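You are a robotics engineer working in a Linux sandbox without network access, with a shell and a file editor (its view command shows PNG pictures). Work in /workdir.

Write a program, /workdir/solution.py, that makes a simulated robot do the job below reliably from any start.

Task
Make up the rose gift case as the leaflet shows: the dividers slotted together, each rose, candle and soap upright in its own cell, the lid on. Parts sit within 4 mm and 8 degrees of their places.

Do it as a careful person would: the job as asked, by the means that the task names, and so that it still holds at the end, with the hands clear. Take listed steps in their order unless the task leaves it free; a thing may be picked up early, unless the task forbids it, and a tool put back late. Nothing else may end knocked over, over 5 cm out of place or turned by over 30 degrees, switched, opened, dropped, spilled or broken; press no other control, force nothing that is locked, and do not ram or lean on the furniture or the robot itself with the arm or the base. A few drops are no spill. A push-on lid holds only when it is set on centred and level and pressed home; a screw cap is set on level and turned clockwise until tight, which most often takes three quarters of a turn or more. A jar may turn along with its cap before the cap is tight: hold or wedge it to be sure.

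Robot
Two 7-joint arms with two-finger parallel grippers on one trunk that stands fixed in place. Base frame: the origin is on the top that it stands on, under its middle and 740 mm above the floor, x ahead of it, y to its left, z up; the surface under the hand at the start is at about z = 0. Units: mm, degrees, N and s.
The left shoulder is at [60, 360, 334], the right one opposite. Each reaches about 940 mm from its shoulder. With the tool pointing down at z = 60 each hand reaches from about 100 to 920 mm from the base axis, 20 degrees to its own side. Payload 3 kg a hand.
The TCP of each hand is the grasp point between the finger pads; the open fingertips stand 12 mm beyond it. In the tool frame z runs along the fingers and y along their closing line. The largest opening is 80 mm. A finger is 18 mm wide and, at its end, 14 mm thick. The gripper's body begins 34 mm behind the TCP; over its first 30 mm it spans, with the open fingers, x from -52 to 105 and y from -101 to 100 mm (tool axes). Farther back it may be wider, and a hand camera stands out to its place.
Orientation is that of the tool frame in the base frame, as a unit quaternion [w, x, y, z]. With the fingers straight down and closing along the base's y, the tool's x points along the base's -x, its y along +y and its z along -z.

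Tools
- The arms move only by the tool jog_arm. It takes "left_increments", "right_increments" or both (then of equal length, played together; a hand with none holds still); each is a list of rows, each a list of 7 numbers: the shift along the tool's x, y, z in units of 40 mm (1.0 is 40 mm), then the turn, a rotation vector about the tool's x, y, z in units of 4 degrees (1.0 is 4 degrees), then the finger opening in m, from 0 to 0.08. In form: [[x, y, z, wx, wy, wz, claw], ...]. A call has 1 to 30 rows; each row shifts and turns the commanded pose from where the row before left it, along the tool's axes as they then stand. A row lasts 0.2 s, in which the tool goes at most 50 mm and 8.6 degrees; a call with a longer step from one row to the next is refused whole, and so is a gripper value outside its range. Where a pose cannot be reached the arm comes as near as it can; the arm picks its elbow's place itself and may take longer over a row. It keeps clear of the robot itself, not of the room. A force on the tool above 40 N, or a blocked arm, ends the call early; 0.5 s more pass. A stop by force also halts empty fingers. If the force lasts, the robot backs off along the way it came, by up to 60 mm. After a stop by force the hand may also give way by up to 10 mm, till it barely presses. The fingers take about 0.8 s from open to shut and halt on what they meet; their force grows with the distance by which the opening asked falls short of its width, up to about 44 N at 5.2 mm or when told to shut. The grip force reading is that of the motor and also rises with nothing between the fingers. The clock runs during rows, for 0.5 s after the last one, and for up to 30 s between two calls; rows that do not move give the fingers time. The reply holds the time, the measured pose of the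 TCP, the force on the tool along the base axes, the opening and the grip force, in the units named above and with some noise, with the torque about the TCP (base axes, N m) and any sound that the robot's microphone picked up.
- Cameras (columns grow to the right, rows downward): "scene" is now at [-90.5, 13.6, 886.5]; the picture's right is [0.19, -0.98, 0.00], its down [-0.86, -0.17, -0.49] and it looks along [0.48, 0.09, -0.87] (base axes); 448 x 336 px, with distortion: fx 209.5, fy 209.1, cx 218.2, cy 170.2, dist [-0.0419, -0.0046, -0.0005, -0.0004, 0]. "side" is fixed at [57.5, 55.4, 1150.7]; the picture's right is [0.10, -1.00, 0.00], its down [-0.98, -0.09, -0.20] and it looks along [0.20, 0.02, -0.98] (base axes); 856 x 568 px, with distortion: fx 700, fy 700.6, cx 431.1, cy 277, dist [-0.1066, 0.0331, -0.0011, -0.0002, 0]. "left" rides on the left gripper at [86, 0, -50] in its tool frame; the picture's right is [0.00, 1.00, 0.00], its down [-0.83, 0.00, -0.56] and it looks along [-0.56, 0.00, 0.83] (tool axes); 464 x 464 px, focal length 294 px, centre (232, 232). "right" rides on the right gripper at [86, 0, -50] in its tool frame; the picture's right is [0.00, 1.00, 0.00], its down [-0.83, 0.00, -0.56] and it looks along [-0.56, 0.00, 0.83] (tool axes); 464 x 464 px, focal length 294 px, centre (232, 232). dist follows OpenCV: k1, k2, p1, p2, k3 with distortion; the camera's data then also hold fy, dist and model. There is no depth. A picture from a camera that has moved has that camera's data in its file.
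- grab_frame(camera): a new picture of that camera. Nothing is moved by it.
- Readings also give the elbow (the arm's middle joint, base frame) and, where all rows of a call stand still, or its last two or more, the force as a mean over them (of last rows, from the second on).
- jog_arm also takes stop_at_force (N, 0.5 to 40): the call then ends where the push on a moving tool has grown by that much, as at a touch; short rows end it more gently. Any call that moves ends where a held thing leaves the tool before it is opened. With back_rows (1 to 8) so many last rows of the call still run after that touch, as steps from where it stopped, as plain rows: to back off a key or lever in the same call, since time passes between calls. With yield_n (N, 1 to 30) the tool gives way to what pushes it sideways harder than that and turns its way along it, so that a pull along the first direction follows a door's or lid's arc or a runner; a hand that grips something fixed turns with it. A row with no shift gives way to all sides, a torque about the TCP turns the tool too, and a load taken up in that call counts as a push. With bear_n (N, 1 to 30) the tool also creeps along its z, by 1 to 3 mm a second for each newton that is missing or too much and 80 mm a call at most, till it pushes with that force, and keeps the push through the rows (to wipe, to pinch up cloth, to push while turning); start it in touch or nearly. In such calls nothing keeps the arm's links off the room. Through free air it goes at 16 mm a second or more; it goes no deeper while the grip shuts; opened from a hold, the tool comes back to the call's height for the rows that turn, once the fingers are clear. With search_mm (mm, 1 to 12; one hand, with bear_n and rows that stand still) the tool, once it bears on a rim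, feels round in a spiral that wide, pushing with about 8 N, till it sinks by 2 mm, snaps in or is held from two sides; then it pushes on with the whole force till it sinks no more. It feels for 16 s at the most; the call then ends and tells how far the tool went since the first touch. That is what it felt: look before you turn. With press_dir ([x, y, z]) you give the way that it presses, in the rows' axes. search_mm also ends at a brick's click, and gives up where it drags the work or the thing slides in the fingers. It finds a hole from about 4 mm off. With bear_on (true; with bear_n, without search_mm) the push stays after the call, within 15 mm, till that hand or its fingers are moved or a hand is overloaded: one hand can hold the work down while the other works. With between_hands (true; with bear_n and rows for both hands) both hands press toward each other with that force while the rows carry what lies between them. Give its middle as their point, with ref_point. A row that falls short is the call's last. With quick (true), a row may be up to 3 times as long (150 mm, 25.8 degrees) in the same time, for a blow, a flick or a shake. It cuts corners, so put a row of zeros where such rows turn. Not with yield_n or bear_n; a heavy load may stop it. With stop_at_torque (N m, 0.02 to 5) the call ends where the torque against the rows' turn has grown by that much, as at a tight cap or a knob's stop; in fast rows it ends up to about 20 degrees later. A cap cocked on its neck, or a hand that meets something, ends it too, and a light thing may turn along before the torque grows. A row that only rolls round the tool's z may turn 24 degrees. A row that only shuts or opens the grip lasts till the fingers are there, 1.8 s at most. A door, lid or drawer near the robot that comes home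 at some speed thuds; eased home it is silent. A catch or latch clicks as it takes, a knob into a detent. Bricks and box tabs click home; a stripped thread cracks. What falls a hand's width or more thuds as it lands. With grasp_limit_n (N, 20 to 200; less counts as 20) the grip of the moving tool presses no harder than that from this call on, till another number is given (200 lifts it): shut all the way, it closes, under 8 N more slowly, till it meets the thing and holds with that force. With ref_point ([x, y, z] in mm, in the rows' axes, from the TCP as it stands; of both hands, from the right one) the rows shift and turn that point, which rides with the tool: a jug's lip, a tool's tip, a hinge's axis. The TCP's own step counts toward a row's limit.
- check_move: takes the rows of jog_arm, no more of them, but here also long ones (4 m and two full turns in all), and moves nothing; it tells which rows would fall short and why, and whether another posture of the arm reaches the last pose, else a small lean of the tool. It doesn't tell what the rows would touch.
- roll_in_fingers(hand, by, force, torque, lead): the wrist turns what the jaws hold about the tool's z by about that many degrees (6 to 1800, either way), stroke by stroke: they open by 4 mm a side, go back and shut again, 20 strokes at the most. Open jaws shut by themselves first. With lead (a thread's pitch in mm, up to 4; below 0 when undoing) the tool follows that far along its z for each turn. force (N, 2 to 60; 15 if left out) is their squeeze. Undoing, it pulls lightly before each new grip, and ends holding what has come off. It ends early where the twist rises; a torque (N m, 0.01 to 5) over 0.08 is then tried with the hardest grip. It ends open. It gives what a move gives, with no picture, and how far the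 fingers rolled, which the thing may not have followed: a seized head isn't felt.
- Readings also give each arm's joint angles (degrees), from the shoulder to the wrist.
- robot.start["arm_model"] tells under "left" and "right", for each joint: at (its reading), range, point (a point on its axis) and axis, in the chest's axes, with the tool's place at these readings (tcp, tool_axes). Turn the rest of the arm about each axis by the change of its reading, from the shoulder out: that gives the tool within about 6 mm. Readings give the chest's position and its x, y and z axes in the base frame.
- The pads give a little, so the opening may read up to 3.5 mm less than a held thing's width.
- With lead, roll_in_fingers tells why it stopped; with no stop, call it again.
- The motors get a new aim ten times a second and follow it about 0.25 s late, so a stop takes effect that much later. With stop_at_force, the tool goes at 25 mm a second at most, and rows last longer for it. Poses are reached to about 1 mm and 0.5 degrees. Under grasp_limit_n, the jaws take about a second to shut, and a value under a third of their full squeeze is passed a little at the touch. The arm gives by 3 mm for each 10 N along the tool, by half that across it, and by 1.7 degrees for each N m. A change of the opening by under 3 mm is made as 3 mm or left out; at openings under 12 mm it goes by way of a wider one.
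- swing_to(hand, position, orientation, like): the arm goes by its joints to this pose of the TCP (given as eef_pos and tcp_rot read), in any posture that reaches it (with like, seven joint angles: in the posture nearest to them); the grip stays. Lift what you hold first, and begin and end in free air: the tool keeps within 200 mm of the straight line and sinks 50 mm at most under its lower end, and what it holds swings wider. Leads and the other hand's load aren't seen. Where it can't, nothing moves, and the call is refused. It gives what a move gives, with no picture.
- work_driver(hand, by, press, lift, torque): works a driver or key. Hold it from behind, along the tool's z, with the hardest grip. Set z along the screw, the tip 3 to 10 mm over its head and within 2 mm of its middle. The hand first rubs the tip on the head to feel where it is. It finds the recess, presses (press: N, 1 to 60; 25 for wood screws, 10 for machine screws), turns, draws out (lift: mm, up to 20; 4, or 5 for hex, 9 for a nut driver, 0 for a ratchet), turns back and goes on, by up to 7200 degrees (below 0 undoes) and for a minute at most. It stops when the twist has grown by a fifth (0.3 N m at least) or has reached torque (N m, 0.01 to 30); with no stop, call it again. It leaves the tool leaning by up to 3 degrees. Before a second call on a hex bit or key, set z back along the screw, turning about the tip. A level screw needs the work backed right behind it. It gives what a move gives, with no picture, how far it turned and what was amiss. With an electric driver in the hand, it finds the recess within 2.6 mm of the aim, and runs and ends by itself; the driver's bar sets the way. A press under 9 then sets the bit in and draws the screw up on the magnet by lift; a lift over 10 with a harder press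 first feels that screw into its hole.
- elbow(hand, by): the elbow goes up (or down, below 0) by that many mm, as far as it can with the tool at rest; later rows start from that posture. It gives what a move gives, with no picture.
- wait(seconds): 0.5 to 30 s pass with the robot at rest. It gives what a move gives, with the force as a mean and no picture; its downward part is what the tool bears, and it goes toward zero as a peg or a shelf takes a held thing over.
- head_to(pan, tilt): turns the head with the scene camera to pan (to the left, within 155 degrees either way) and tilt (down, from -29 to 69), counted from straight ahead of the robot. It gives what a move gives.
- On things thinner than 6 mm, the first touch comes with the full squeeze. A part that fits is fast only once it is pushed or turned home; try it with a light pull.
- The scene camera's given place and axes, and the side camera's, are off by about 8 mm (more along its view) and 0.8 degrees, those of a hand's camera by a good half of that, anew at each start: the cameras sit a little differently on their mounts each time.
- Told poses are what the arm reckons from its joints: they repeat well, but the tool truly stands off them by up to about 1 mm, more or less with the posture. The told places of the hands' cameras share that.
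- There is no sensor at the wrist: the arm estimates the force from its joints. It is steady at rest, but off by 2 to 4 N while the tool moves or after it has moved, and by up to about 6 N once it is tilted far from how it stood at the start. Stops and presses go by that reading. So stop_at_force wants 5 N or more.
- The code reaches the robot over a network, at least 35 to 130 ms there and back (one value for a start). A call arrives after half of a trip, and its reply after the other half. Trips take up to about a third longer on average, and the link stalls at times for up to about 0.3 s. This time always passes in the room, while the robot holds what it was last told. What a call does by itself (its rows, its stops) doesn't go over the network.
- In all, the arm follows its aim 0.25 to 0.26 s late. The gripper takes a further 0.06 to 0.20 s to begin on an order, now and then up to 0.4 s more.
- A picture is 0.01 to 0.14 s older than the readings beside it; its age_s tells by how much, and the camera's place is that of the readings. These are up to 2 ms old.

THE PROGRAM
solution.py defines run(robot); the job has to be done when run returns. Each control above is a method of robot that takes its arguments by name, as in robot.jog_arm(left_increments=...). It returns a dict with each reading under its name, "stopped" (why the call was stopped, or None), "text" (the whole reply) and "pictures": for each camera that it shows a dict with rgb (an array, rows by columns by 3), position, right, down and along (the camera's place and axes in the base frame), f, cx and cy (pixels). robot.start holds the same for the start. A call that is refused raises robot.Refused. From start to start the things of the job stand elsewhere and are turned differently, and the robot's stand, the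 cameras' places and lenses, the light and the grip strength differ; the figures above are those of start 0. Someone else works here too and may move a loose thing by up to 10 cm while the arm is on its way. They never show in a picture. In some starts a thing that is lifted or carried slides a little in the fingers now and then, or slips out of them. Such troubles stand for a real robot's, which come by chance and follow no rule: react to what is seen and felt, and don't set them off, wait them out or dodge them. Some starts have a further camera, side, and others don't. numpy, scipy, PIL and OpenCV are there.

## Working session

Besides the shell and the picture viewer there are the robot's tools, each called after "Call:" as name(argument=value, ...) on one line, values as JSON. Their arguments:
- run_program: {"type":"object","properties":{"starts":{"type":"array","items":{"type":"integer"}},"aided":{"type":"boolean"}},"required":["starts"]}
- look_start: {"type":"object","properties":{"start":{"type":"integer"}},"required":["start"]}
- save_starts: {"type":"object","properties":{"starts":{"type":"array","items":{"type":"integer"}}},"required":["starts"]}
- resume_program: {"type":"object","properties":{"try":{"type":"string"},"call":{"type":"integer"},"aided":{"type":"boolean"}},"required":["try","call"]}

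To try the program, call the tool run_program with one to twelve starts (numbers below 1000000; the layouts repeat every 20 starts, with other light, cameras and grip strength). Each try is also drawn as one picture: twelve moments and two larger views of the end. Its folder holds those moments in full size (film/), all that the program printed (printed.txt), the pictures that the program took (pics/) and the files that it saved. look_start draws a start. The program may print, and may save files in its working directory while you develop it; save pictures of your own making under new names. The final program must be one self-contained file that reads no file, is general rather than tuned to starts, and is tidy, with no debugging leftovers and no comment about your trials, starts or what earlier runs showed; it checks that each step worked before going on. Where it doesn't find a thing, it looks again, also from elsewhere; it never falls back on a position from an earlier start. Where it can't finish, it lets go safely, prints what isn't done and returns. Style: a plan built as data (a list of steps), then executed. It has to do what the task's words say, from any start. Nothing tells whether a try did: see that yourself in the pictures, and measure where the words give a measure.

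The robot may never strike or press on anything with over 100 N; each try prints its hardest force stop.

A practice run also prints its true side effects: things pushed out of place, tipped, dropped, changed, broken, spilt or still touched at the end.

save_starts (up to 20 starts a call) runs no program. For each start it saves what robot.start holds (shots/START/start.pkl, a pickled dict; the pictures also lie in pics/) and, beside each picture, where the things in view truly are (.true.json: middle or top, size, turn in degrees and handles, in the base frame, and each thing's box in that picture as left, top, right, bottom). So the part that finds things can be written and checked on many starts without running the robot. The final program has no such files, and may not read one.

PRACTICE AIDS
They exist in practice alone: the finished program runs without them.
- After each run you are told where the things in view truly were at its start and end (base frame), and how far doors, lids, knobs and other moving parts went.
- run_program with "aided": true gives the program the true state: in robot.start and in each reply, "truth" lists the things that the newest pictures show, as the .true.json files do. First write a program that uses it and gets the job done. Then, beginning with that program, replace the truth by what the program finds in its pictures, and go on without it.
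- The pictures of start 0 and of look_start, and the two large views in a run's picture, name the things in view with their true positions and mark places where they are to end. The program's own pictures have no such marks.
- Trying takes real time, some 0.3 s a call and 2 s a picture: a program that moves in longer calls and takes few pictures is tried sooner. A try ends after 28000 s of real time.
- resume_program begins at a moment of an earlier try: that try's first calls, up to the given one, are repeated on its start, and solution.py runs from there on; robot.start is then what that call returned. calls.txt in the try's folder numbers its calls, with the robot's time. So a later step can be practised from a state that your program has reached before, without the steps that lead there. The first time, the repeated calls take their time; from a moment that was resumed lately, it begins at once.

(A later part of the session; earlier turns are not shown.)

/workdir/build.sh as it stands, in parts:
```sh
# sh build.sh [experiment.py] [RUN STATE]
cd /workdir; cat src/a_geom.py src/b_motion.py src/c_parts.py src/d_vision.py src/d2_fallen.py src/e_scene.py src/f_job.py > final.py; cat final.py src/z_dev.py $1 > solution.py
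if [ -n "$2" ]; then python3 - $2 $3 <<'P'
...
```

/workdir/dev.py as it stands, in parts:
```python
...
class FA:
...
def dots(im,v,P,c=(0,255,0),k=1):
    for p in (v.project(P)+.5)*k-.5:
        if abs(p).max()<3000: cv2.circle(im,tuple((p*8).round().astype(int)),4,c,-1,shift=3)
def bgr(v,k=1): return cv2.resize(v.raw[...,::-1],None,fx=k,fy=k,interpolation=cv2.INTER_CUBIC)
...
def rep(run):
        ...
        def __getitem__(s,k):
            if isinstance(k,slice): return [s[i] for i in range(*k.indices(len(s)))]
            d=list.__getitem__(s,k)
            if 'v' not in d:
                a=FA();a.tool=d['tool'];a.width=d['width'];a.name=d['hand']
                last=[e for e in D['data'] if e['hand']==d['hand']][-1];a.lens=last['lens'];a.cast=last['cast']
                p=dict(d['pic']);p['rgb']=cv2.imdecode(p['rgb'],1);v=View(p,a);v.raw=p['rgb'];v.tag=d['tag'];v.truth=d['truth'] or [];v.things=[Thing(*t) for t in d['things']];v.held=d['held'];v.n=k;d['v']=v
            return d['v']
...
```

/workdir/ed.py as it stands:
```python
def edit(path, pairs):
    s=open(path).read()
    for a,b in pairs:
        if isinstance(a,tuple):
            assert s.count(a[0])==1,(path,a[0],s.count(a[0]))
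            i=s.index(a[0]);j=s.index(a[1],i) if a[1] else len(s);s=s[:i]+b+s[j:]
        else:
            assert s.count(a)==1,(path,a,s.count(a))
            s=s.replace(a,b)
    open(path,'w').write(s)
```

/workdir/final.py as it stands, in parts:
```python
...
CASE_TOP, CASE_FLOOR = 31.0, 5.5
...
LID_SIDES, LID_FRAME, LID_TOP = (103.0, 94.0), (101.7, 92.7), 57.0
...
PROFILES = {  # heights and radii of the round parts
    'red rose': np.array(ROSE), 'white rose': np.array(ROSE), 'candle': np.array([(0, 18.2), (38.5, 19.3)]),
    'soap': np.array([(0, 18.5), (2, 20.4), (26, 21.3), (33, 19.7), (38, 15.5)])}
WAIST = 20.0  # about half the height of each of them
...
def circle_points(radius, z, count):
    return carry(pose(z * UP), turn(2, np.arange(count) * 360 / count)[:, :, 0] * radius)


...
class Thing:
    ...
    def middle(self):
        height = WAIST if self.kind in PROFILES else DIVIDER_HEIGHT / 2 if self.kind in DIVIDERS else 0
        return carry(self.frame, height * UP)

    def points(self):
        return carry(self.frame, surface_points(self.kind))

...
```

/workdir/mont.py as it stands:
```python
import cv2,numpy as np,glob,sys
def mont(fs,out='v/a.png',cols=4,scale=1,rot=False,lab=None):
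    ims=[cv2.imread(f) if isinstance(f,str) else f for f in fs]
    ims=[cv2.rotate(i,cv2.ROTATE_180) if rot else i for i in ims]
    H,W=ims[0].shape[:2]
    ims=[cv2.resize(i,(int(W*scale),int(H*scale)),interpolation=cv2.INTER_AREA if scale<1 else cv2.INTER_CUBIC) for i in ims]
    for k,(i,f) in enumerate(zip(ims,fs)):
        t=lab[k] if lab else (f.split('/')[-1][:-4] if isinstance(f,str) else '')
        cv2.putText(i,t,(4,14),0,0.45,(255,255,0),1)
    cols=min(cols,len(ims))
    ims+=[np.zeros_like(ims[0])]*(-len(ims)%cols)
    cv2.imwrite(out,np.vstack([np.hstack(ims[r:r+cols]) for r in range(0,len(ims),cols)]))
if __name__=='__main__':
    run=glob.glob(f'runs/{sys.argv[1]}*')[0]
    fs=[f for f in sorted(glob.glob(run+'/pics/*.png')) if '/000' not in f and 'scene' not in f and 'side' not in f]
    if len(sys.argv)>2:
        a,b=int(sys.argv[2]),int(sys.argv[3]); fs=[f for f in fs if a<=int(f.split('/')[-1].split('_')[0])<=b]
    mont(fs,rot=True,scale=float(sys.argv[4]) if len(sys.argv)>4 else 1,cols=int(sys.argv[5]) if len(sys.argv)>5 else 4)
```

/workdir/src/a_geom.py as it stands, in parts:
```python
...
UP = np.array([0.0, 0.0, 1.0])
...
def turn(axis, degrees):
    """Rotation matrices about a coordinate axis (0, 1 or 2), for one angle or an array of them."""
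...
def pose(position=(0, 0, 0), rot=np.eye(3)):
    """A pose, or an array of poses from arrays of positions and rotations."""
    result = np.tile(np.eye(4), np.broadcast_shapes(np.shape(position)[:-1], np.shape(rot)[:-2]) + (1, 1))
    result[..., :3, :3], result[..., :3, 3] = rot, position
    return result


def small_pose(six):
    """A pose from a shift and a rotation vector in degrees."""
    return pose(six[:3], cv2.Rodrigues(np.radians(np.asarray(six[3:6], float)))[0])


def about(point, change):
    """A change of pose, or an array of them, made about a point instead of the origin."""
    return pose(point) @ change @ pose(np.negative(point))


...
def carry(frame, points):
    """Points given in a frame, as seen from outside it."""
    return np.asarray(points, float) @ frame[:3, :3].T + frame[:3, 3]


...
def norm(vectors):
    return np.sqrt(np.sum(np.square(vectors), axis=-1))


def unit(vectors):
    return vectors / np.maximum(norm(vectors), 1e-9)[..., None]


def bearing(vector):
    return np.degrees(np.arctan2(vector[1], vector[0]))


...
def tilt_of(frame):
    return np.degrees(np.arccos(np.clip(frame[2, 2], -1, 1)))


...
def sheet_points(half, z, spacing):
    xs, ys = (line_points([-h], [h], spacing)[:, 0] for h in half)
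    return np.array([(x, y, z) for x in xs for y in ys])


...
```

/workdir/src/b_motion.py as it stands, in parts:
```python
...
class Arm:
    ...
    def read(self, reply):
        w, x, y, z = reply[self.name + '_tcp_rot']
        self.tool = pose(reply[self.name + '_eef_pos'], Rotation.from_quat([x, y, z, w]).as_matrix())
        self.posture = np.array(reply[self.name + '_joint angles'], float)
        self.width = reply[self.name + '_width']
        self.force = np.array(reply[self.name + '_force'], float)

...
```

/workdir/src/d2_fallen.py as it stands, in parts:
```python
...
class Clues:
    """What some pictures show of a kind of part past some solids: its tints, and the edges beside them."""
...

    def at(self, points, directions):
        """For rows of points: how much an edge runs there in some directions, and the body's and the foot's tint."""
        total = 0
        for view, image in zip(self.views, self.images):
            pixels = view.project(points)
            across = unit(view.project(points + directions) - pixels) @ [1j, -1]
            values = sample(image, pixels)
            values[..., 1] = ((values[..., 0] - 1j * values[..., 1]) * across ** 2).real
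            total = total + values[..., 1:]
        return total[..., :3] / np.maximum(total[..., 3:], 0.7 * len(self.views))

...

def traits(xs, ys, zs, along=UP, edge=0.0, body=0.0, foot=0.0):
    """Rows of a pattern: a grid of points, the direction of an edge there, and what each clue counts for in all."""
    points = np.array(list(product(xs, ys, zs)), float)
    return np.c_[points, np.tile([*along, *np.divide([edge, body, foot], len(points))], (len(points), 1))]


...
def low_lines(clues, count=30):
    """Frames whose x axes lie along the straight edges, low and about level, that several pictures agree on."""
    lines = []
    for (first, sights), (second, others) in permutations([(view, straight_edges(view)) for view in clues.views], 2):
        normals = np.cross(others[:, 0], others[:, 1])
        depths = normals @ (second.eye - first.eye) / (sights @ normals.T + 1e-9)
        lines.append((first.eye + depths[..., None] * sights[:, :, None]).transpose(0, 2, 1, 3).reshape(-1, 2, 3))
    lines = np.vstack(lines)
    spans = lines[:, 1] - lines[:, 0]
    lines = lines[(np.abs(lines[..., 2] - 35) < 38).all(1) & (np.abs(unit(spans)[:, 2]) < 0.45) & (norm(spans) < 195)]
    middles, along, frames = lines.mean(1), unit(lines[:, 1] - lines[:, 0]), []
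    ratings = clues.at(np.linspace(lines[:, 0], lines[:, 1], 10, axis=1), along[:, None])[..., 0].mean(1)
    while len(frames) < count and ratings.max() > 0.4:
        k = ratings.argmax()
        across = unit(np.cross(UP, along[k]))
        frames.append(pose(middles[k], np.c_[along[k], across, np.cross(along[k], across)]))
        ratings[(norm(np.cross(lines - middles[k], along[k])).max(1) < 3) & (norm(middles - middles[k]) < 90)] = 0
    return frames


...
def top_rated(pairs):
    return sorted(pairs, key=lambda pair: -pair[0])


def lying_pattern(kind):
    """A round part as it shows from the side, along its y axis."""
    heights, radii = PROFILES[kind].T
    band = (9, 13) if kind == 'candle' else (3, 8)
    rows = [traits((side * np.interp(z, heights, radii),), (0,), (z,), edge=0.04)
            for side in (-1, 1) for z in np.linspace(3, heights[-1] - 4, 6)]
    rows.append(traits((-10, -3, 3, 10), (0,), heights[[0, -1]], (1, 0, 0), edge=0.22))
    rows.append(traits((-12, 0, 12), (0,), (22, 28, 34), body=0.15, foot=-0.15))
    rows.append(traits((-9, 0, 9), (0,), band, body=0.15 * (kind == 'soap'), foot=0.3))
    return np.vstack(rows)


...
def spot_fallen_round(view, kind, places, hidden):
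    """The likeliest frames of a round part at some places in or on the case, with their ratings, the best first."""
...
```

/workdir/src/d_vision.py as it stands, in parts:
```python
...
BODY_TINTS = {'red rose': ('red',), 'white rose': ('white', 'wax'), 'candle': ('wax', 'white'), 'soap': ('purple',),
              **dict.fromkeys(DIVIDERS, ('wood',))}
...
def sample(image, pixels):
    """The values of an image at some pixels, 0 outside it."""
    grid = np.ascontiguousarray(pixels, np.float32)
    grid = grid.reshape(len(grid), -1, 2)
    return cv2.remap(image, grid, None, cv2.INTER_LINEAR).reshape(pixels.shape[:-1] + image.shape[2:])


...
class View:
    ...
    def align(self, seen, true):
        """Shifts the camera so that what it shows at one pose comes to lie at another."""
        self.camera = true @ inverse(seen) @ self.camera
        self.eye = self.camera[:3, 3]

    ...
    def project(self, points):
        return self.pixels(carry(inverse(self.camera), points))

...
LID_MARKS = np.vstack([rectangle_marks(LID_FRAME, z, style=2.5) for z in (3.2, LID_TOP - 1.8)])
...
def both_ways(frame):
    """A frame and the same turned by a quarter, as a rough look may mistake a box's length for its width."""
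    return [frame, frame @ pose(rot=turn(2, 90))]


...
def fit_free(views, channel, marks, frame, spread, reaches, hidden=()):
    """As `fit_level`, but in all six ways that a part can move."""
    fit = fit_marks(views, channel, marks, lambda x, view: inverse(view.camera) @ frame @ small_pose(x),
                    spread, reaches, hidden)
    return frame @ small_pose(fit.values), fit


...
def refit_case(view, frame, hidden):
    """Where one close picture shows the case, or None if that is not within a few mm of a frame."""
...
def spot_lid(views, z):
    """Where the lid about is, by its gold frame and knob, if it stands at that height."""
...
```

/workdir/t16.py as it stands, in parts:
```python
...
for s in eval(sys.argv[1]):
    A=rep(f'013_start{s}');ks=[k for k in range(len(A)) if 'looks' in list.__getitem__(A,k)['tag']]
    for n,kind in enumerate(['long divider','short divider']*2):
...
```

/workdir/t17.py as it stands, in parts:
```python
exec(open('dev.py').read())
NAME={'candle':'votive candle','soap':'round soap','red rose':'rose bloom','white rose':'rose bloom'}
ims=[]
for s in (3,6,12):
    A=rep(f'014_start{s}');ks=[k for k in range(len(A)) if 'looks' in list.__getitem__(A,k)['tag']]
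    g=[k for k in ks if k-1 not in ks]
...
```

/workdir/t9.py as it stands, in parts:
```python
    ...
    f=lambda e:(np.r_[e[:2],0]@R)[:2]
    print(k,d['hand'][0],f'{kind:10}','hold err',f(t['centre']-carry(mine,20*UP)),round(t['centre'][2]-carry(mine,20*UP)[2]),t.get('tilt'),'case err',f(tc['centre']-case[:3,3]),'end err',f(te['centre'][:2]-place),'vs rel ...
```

View /workdir/v/a.png

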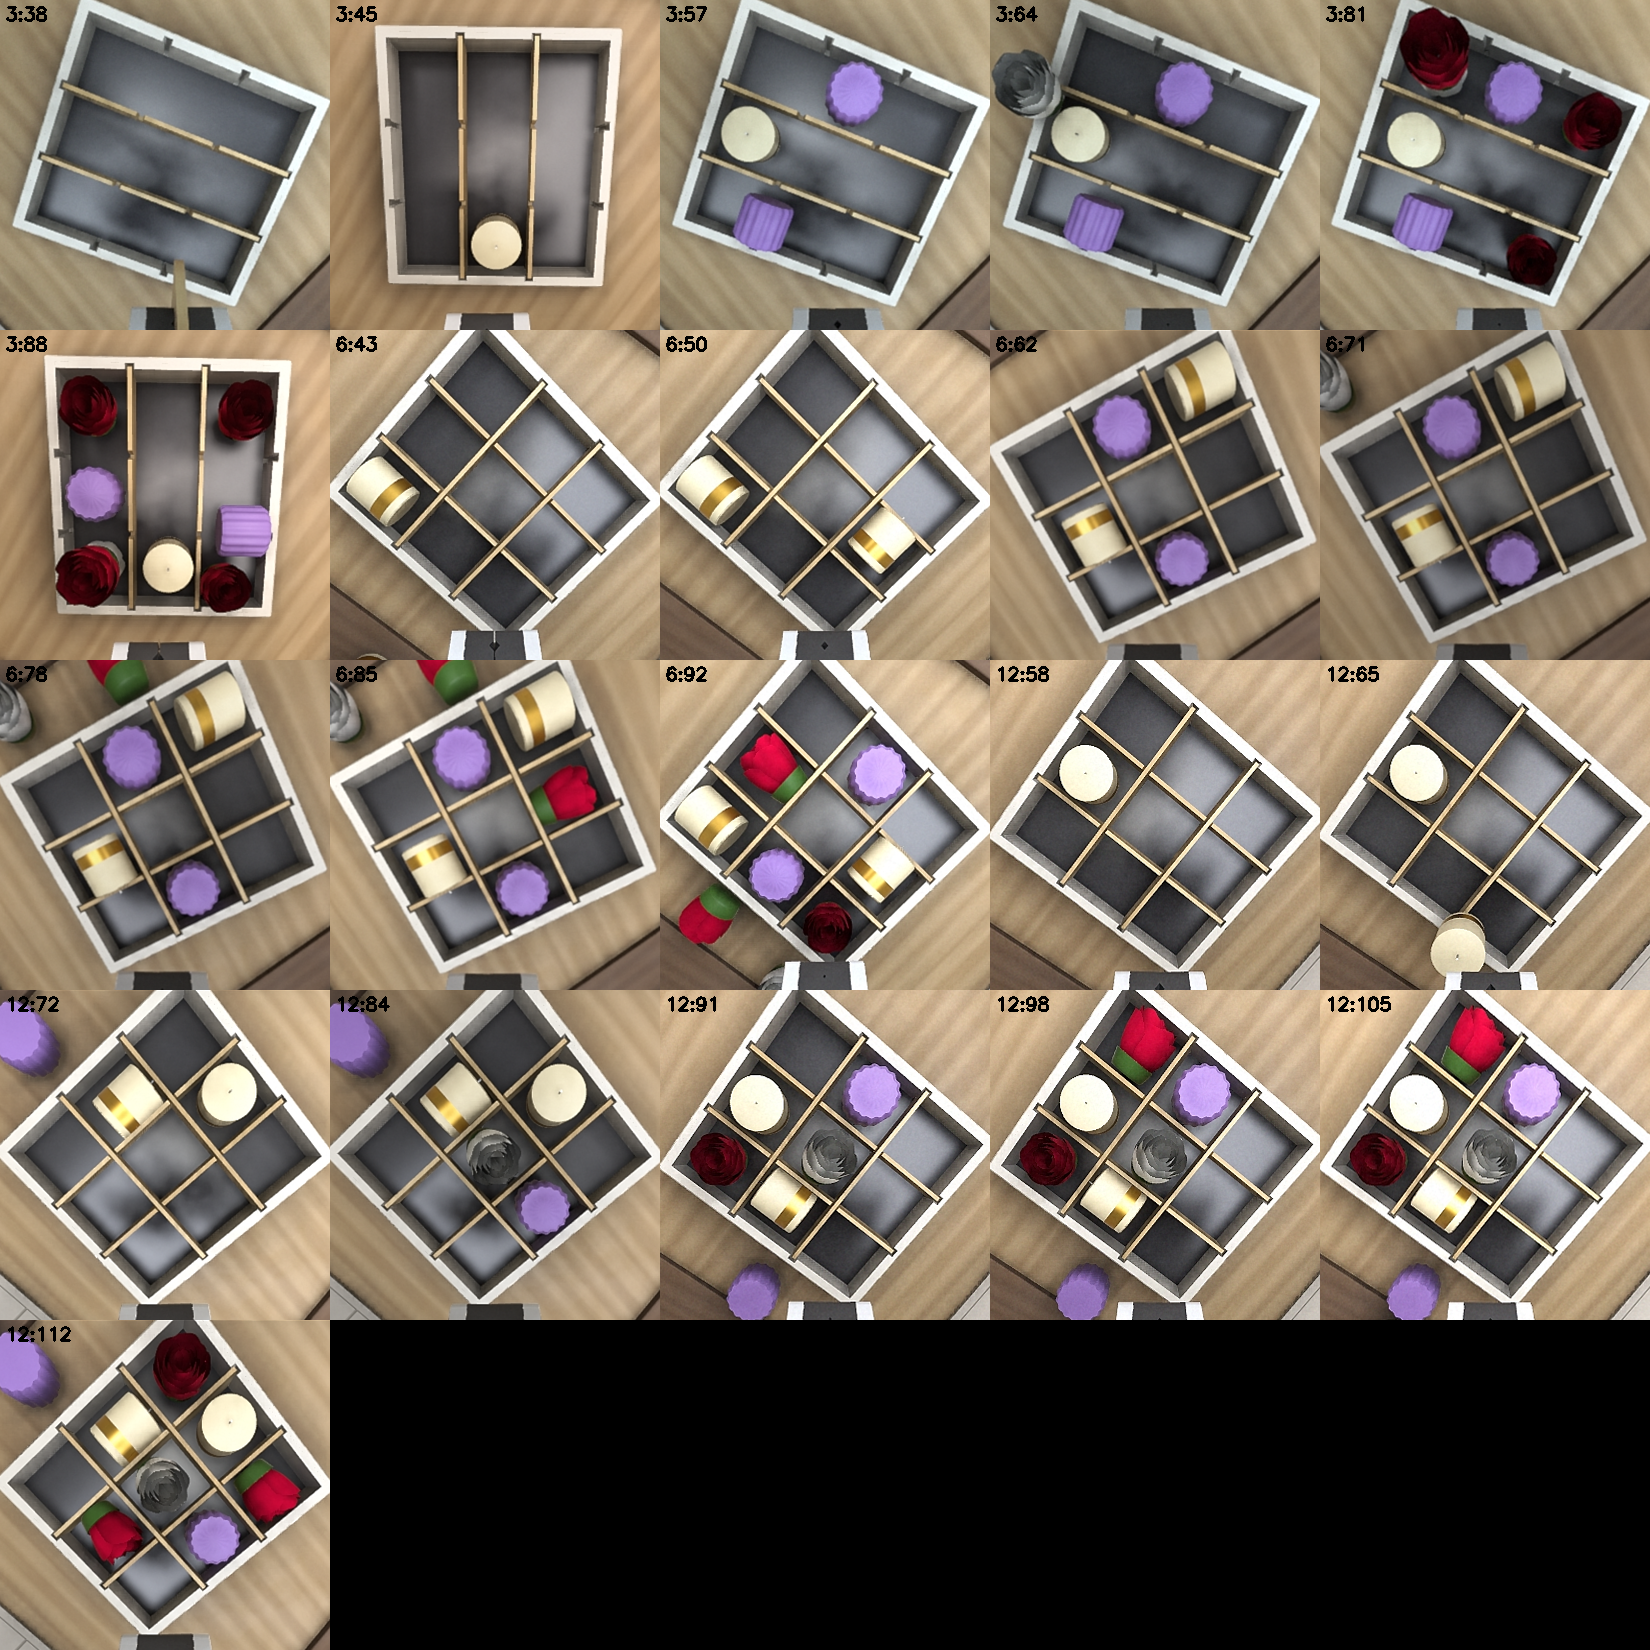

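```bash
cd /workdir && cat > t18.py <<'E'
exec(open('dev.py').read())
NAME={'candle':'votive candle','soap':'round soap','red rose':'rose bloom','white rose':'rose bloom'}
ims=[]
for s in (3,6,12):
    A=rep(f'014_start{s}');ks=[k for k in range(len(A)) if 'looks' in list.__getitem__(A,k)['tag']]
    g=[k for k in ks if k-1 not in ks]
    for k in g:
        v=A[k];case=[t for t in v.things if t.kind=='case'][0].frame
        placed=[t for t in v.things if t.step and t.kind in PROFILES]
        places=carry(case,sheet_points((96,88),0,12))
        for kind in PROFILES:
            t0=time.time();R=spot_fallen_round(v,kind,places,[t.points() for t in placed if t.kind==kind])
            out=[]
            for r,f in R[:2]:
                th=Thing(kind,f);T=[t for t in v.truth if t['name']==NAME[kind]]
                if not T: out.append(f'{r:.2f} none');continue
                t=min(T,key=lambda t:norm(t['centre']-th.middle()));e=th.middle()-t['centre']
                out.append(f'{r:.2f} '+(f"{e.round().astype(int)} {tilt_of(f):.0f}/{t.get('tilt',0)}" if norm(e[:2])<20 else f'FALSE {tilt_of(f):.0f}'))
            if R[0][0]>0.4 or 'FALSE' not in out[0]: print(s,k,f'{kind:10}',round(time.time()-t0,1),' | '.join(out))
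E
python3 t18.py
```

```text
3 38 white rose 0.2 0.64 FALSE 0 | 0.64 FALSE 0
3 38 candle     0.2 0.70 FALSE 90 | 0.69 FALSE 90
3 45 white rose 0.2 0.65 FALSE 0 | 0.62 FALSE 0
3 45 candle     0.2 0.99 [ 0  0 -1] 0/0 | 0.67 FALSE 90
3 57 white rose 0.2 0.99 FALSE 0 | 0.70 FALSE 0
3 57 candle     0.2 0.99 [ 0 -1 -1] 0/0 | 0.70 FALSE 0
3 57 soap       0.2 0.84 [ 4 -2 -2] 90/90 | 0.67 [-1 -1  5] 0/90
3 64 white rose 0.2 0.99 FALSE 0 | 0.82 [ 0 -3 -1] 0/0
3 64 candle     0.2 0.99 [0 0 0] 0/0 | 0.83 FALSE 0
3 64 soap       0.2 0.84 [0 0 1] 90/90 | 0.68 [ 1 -1  2] 0/90
3 81 red rose   0.2 0.78 [ -3 -11 -18] 0/0 | 0.75 [-7 -5  3] 0/180
3 81 white rose 0.2 0.99 FALSE 0 | 0.77 FALSE 0
3 81 candle     0.2 0.99 [-1  0  1] 0/0 | 0.77 [-1  7 26] 0/0
3 81 soap       0.2 0.83 [ 3 -2 -2] 90/90 | 0.68 [ 1  1 -1] 0/90
3 88 red rose   0.2 0.84 [ -2  -8 -18] 0/0 | 0.74 [-8 -5 -1] 0/180
3 88 white rose 0.2 0.99 FALSE 0 | 0.82 FALSE 0
3 88 candle     0.2 0.99 [0 0 0] 0/0 | 0.92 [-2  5 15] 0/0
3 88 soap       0.2 0.84 [ 2  3 -4] 90/90 | 0.65 [-2  2  1] 0/90
6 43 white rose 0.2 0.70 FALSE 0 | 0.65 FALSE 90
6 43 candle     0.2 0.88 [-4 -5 -1] 90/90 | 0.80 FALSE 90
6 50 white rose 0.2 0.70 FALSE 0 | 0.67 FALSE 90
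6 50 candle     0.2 1.05 [-5  1 21] 90/90 | 1.03 [-2  2  9] 90/90
6 62 white rose 0.2 0.65 FALSE 0 | 0.63 FALSE 90
6 62 candle     0.2 1.07 [-1  2 10] 90/90 | 1.05 [-5  2 23] 90/90
6 62 soap       0.2 0.90 [1 0 8] 0/0 | 0.77 [ 0  4 -2] 90/0
6 71 white rose 0.2 0.68 FALSE 0 | 0.66 FALSE 90
6 71 candle     0.2 1.08 [-4  2 22] 90/90 | 1.04 [-1  2  9] 90/90
6 71 soap       0.2 0.90 [0 1 4] 0/0 | 0.76 [-2  3  2] 90/0
6 78 red rose   0.2 0.43 FALSE 90 | 0.39 FALSE 90
6 78 white rose 0.2 0.64 FALSE 0 | 0.63 FALSE 0
6 78 candle     0.2 1.09 [-4  2 23] 90/90 | 1.03 [0 2 9] 90/90
6 78 soap       0.2 0.89 [0 0 6] 0/0 | 0.80 [ 0  5 -3] 90/0
6 85 red rose   0.2 1.01 [ 3  2 10] 90/80 | 0.96 [ 5  2 22] 90/80
6 85 white rose 0.2 0.81 [ 7  3 33] 90/80 | 0.70 FALSE 90
6 85 candle     0.2 1.05 [ 5  6 30] 90/90 | 0.91 [2 1 1] 90/90
6 85 soap       0.2 0.91 [0 0 4] 0/0 | 0.80 [-1  2  6] 90/0
6 92 red rose   0.2 0.97 [0 1 7] 90/80 | 0.96 [ 5  1 26] 90/80
6 92 white rose 0.1 0.68 FALSE 0 | 0.63 FALSE 90
6 92 candle     0.1 1.03 [-6  1 25] 90/90 | 0.99 [-4  2  5] 90/90
6 92 soap       0.2 0.78 [-1  2 -3] 0/0 | 0.68 [ 0  4 -2] 90/0
12 58 white rose 0.2 0.73 FALSE 0 | 0.69 FALSE 0
12 58 candle     0.2 0.76 FALSE 90 | 0.70 FALSE 0
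12 65 white rose 0.2 0.75 FALSE 0 | 0.66 FALSE 90
12 65 candle     0.2 0.75 FALSE 90 | 0.70 FALSE 0
12 72 white rose 0.2 0.65 FALSE 0 | 0.61 FALSE 90
12 72 candle     0.2 0.99 [-1 -1  0] 0/0 | 0.77 [16  5 25] 90/90
12 84 white rose 0.2 0.74 [ -4  10 -12] 0/27 | 0.68 FALSE 0
12 84 candle     0.2 0.77 FALSE 90 | 0.73 FALSE 0
12 91 red rose   0.2 0.89 [2 1 4] 0/0 | 0.68 [ 6  7 23] 0/0
12 91 white rose 0.2 0.74 FALSE 0 | 0.73 [ 9  9 -3] 0/27
12 91 candle     0.2 0.76 FALSE 0 | 0.75 FALSE 90
12 98 red rose   0.2 0.95 [-2 -2 -2] 90/78 | 0.93 [ 5 -5 23] 90/78
12 98 white rose 0.2 0.74 [9 8 0] 0/27 | 0.73 FALSE 0
12 98 candle     0.2 0.85 [ 1 -6  0] 90/90 | 0.75 FALSE 90
12 105 red rose   0.2 0.97 [-1 -1 -2] 90/78 | 0.92 [ 5 -5 25] 90/78
12 105 white rose 0.2 0.74 [ 7  9 -2] 0/27 | 0.72 FALSE 0
12 105 candle     0.2 0.80 FALSE 90 | 0.75 FALSE 0
12 112 red rose   0.2 0.94 [-1 -4  1] 90/78 | 0.89 [-4 -2 18] 90/78
12 112 white rose 0.2 0.72 [ 2 11 21] 0/23 | 0.71 FALSE 90
12 112 candle     0.2 0.70 [18 -7  0] 90/90 | 0.68 [16  8 31] 90/90
```

```bash
cd /workdir && cp -r src src_015 && python3 - <<'E'
exec(open('ed.py').read())
edit('src/d2_fallen.py',[(("    def at(self, points","def traits("),'''    def at(self, lines):
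        """How much an edge runs along some lines, and the body's and the foot's tint there.

        `lines(view)` gives rows of points and their directions."""
        total = 0
        for view, image in zip(self.views, self.images):
            points, directions = lines(view)
            pixels = view.project(points)
            across = unit(view.project(points + directions) - pixels) @ [1j, -1]
            values = sample(image, pixels)
            values[..., 1] = ((values[..., 0] - 1j * values[..., 1]) * across ** 2).real
            total = total + values[..., 1:]
        return total[..., :3] / np.maximum(total[..., 3:], 0.7 * len(self.views))

    def rate(self, pattern, frames):
        """How well a pattern agrees with the pictures in each of some frames."""
        ratings = []
        for some in np.array_split(frames, len(frames) // 2000 + 1):
            found = self.at(lambda view: lines_of(pattern, some, view.eye))
            ratings.append((found * pattern.reshape(-1, *pattern.shape[-2:])[0, :, 6:]).sum((1, 2)))
        return np.concatenate(ratings)

    def climb(self, pattern, frame, spread):
        """The best frame near some frame, with its rating; `spread` is the size of the first steps."""
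        random, middle = np.random.default_rng(0), pattern[..., :3].reshape(-1, 3).mean(0) * UP
        for scale in np.geomspace(1, 0.1, 10):
            steps = random.normal(0, scale, (150, 6)) * spread * (random.random((150, 6)) < 0.5)
            turns = Rotation.from_rotvec(steps[:, 3:], degrees=True).as_matrix()
            frames = np.vstack([[frame], frame @ about(middle, pose(steps[:, :3], turns))])
            ratings = self.rate(pattern, frames)
            frame = frames[ratings.argmax()]
        return ratings.max(), frame


def lines_of(pattern, frames, eye):
    """A pattern's points and directions in some frames. A round part has a pattern for each angle of view."""
    rots = frames[:, :3, :3]
    if pattern.ndim == 3:
        sights = unit(np.einsum('nij,ni->nj', rots, eye - frames[:, :3, 3]) - WAIST * UP)
        rots = rots @ turn(2, bearing(sights.T))
        pattern = pattern[np.round(np.arccos(sights[:, 2]) / np.pi * (len(pattern) - 1)).astype(int)]
    rots = rots.transpose(0, 2, 1)
    return pattern[..., :3] @ rots + frames[:, None, :3, 3], pattern[..., 3:6] @ rots


'''),
("clues.at(np.linspace(lines[:, 0], lines[:, 1], 10, axis=1), along[:, None])[..., 0].mean(1)","clues.at(lambda _: (np.linspace(lines[:, 0], lines[:, 1], 10, axis=1), along[:, None]))[..., 0].mean(1)"),
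(("def lying_pattern",None),'''def round_pattern(kind, angle, count=32):
    """A round part as it shows to an eye on the side of its x axis, at an angle to its z axis."""
    points = np.vstack([circle_points(radius, z, 48) for z, radius in PROFILES[kind]])
    seen = (points - WAIST * UP) @ turn(1, angle)
    flat = np.float32(seen[:, :2] / (220 - seen[:, 2:]))
    hull = np.pad(cv2.convexHull(flat, returnPoints=False).ravel(), (0, 1), 'wrap')
    run = np.r_[0, np.cumsum(norm(np.diff(flat[hull], axis=0)))]
    line = np.array([np.interp(np.linspace(0, run[-1], 3 * count), run, each) for each in points[hull].T]).T
    edge = np.c_[line[1::3], unit(line[2::3] - line[::3]), np.tile([0.8 / count, 0, 0], (count, 1))]
    inside = np.c_[0.7 * line[::6] + 0.3 * WAIST * UP, np.tile([*UP, 0, 0.4 / count, 0.4 / count], (count // 2, 1))]
    band = (9, 13) if kind == 'candle' else (3, 8)
    return np.vstack([edge, inside, traits((np.interp(band[1], *PROFILES[kind].T),), (-6, 0, 6), band, foot=0.25),
                      traits((18,), (-8, 0, 8), (24, 32), foot=-0.25)])


def spot_fallen_round(views, kind, places, hidden):
    """The likeliest frames of a round part at some places in or on the case, with their ratings, the best first."""
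    clues, found = Clues(views, kind, hidden), []
    pattern = np.array([round_pattern(kind, angle) for angle in range(0, 181, 4)])
    for tilt, foot in product((0, 30, 85, 180), (CASE_FLOOR, CASE_TOP, CASE_FLOOR + 2 * WAIST)):
        rots = turn(2, np.arange(0, 360, 30 if 0 < tilt < 180 else 360)) @ turn(0, tilt)
        frames = (pose(places[:, None] + (foot + WAIST) * UP, rots) @ pose(-WAIST * UP)).reshape(-1, 4, 4)
        found.append(clues.climb(pattern, frames[clues.rate(pattern, frames).argmax()], [2.5, 2.5, 2.5, 9, 9, 0]))
    return top_rated(found)
''')])
E
cat > t18.py <<'E'
exec(open('dev.py').read())
NAME={'candle':'votive candle','soap':'round soap','red rose':'rose bloom','white rose':'rose bloom'}
CASES={3:{38:'cw',45:'c',57:'s',64:'w',81:'rw',88:'w'},6:{43:'cw',50:'c',62:'csw',85:'rw',92:'rc'},12:{58:'cw',65:'cw',72:'c',84:'cw',91:'cw',98:'rc',112:'rwc'}}
for s in CASES:
    A=rep(f'014_start{s}')
    for k,kinds in CASES[s].items():
        V=[A[k+i] for i in eval(sys.argv[1])];v=V[0];case=[t for t in v.things if t.kind=='case'][0].frame
        for w in V:
            f=refit_case(w,case,[]) 
            if f is not None: w.align(f,case)
        placed=[t for t in v.things if t.step and t.kind in PROFILES]
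        places=carry(case,sheet_points((96,88),0,8))
        for kind in [x for x in PROFILES if x[0] in kinds]:
            t0=time.time();R=spot_fallen_round(V,kind,places,[t.points() for t in placed if set(BODY_TINTS[t.kind])==set(BODY_TINTS[kind])])
            out=[];last=[]
            for r,f in R:
                th=Thing(kind,f);T=[t for t in v.truth if t['name']==NAME[kind]]
                if any(norm(th.middle()-l.middle())<5 and l.frame[:3,2]@f[:3,2]>.9 for l in last) or len(last)>2: continue
                last.append(th)
                if not T: out.append(f'{r:.2f} none');continue
                t=min(T,key=lambda t:norm(t['centre']-th.middle()));e=th.middle()-t['centre']
                out.append(f'{r:.2f} '+(f"{e.round().astype(int)} {tilt_of(f):.0f}/{t.get('tilt',0)}" if norm(e[:2])<20 else f'FALSE {tilt_of(f):.0f}'))
            print(s,k,f'{kind:10}',round(time.time()-t0,1),' | '.join(out))
E
python3 t18.py 0,1,2,3
```

```text
3 38 white rose 3.8 0.46 FALSE 58 | 0.45 FALSE 73 | 0.41 FALSE 110
3 38 candle     3.2 0.51 FALSE 86 | 0.46 FALSE 99 | 0.45 FALSE 143
3 45 candle     2.7 1.02 [-1  0  0] 2/0 | 0.74 [ 1 -4  4] 162/0 | 0.57 [ 4 -9  6] 83/0
3 57 soap       2.7 0.81 [0 0 0] 86/90 | 0.60 [-1 -1 -2] 168/90 | 0.59 [ 0 -1  4] 25/90
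3 64 white rose 2.9 0.79 [-1 -1  0] 6/0 | 0.78 FALSE 11 | 0.60 FALSE 168
3 81 red rose   3.1 0.97 [-1  0 -2] 4/0 | 0.59 [-7 -6  7] 87/0 | 0.59 [ -4  -8 -15] 1/0
3 81 white rose 2.8 0.78 FALSE 9 | 0.66 FALSE 164 | 0.64 FALSE 48
3 88 white rose 2.7 0.77 FALSE 10 | 0.63 FALSE 162 | 0.62 [0 0 1] 177/180
6 43 white rose 4.1 0.59 FALSE 92 | 0.48 FALSE 79 | 0.47 FALSE 27
6 43 candle     3.5 1.03 [-1  2  1] 91/90 | 0.71 [-2  2 14] 89/90 | 0.68 [0 2 1] 141/90
6 50 candle     4.4 1.02 [-1  0  2] 92/90 | 0.71 [-2  2 14] 89/90 | 0.56 [-5  5 -4] 171/90
6 62 white rose 3.1 0.59 FALSE 90 | 0.50 FALSE 28 | 0.48 FALSE 167
6 62 candle     3.5 0.97 [0 1 2] 92/90 | 0.66 [ 0  6 20] 84/90 | 0.63 [-6  3 17] 50/90
6 62 soap       4.6 0.75 [0 0 4] 2/0 | 0.75 [ 0  1 -2] 177/0 | 0.58 [4 1 1] 83/0
6 85 red rose   4.7 1.00 [1 1 2] 78/80 | 0.69 [ 0  1 14] 40/80 | 0.65 [ 3  1 14] 82/80
6 85 white rose 4.7 0.59 FALSE 90 | 0.49 FALSE 27 | 0.45 [ 8  4 -1] 178/80
6 92 red rose   4.7 0.99 [1 1 2] 77/80 | 0.89 [ 0 -1 -1] 9/0 | 0.69 [-3  1 17] 161/0
6 92 candle     4.6 1.03 [0 1 2] 92/90 | 0.69 [4 1 6] 137/90 | 0.64 [-1  3 19] 86/90
12 58 white rose 3.8 0.72 FALSE 14 | 0.54 FALSE 157 | 0.51 FALSE 85
12 58 candle     2.8 0.89 [0 0 0] 1/0 | 0.63 FALSE 67 | 0.56 [ 1  1 39] 171/0
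12 65 white rose 2.9 0.72 FALSE 11 | 0.57 FALSE 10 | 0.55 FALSE 167
12 65 candle     3.4 0.93 [0 0 0] 2/0 | 0.88 [0 0 0] 1/0 | 0.65 [-2 -5  2] 26/0
12 72 candle     4.3 0.94 [1 0 1] 95/90 | 0.84 [-1  0  3] 5/0 | 0.65 [ 0 -2  3] 144/90
12 84 white rose 4.3 0.81 [-1  2  0] 21/27 | 0.67 [0 2 9] 32/27 | 0.59 [4 6 1] 82/27
12 84 candle     2.7 0.99 [-1 -1  1] 89/90 | 0.87 [-1  0  1] 2/0 | 0.62 [ 0 10 32] 92/90
12 91 white rose 3.1 0.73 [ 2  3 -1] 11/27 | 0.71 FALSE 12 | 0.62 [ 1  2 11] 23/27
12 91 candle     3.1 0.88 [ 0 -1  1] 1/0 | 0.63 FALSE 68 | 0.60 FALSE 175
12 98 red rose   3.1 0.96 [-1 -1  2] 78/78 | 0.84 [ 0 -2  0] 11/0 | 0.63 [ 2 -2 15] 69/78
12 98 candle     3.2 0.94 [-1 -1  1] 90/90 | 0.89 [ 0 -1  1] 2/0 | 0.63 FALSE 164
12 112 red rose   3.5 0.97 [-1 -1  0] 75/78 | 0.81 [-1 -3 -1] 20/0 | 0.62 [-1 -3  4] 157/0
12 112 white rose 3.1 0.77 [-1  1  1] 18/23 | 0.77 [-1  0  1] 77/78 | 0.68 [3 9 1] 34/23
12 112 candle     3.7 0.96 [1 0 2] 94/90 | 0.92 [ 0 -1  1] 1/0 | 0.65 FALSE 171
```

```bash
cd /workdir && cat > t19.py <<'E'
exec(open('dev.py').read())
ims=[]
for s in (0,3,6,7):
    A=rep(f'013_start{s}');ks=[k for k in range(len(A)) if 'looks' in list.__getitem__(A,k)['tag']]
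    V=[A[k] for k in ks[16:18]]
    if not V: print(s,'none',len(ks));continue
    T=[t for t in V[0].truth if 'lid' in t['name']][0];print(s,T['centre'],T['yaw'],T.get('tilt'))
    for z in (8,20,32):
        rating,rough=spot_lid(V,z);t0=time.time()
        R=[]
        for g in both_ways(rough):
            for tx,ty in ((0,0),(9,0),(-9,0),(0,9),(0,-9)):
                f,fit=fit_free(V,'gold',LID_MARKS,g@about(LID_TOP*UP,small_pose([0,0,0,tx,ty,0])),[10,10,10,6,6,10],(12,8,4,3,2));R.append((fit.met.sum(),fit.shown.sum(),f))
        m,sh,f=max(R,key=lambda r:r[0])
        print('  ',z,round(rating,2),[r[0].item() for r in R],sh,(carry(f,40*UP)-T['centre']).round(1),round(tilt_of(f)),round(time.time()-t0,1))
    for v in V: im=bgr(v);dots(im,v,carry(f,LID_MARKS[:,:3]));ims.append(im)
mont(ims,cols=4)
E
python3 t19.py
```

```text
0 [373.0, 307.0, 57.0] 171.0 6
   8 1.16 [546, 546, 173, 150, 545, 308, 311, 169, 208, 327] 615 [-0.3 -0.2 -0.8] 5 0.5
   20 1.07 [547, 546, 119, 549, 548, 203, 221, 138, 144, 329] 615 [-0.3 -0.2 -0.8] 5 0.5
   32 0.79 [147, 147, 101, 325, 205, 547, 545, 183, 361, 547] 615 [-0.3 -0.2 -0.8] 5 0.5
3 [332.0, 65.0, 64.0] -66.0 7
   8 1.23 [521, 221, 146, 519, 211, 180, 177, 238, 185, 196] 606 [-0.2 -0.5 -0.6] 6 0.5
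   20 1.17 [292, 279, 207, 239, 146, 521, 520, 121, 519, 142] 606 [-0.2 -0.5 -0.6] 6 0.5
   32 1.08 [520, 520, 133, 520, 190, 212, 224, 165, 211, 152] 606 [-0.2 -0.5 -0.6] 6 0.5
6 [407.0, 400.0, 48.0] 71.0 0
   8 1.67 [691, 691, 691, 691, 691, 312, 151, 190, 341, 318] 717 [-0.9 -0.3 -0. ] 0 0.7
   20 1.05 [217, 155, 169, 341, 321, 691, 691, 217, 691, 691] 717 [-0.9 -0.3 -0. ] 0 0.7
   32 0.76 [105, 62, 104, 112, 111, 103, 65, 35, 68, 83] 353 [-107.7 -161.7   14.5] 2 0.7
7 [394.0, 149.0, 64.0] -113.0 7
   8 1.18 [326, 185, 327, 528, 357, 241, 232, 236, 183, 87] 615 [ 0.9 -0.8 -1. ] 6 0.7
   20 1.22 [528, 526, 523, 528, 358, 161, 230, 148, 226, 221] 615 [ 0.9 -0.8 -1. ] 6 0.7
   32 1.15 [530, 183, 526, 528, 180, 160, 204, 117, 224, 128] 615 [ 0.9 -0.8 -1. ] 6 0.7
```

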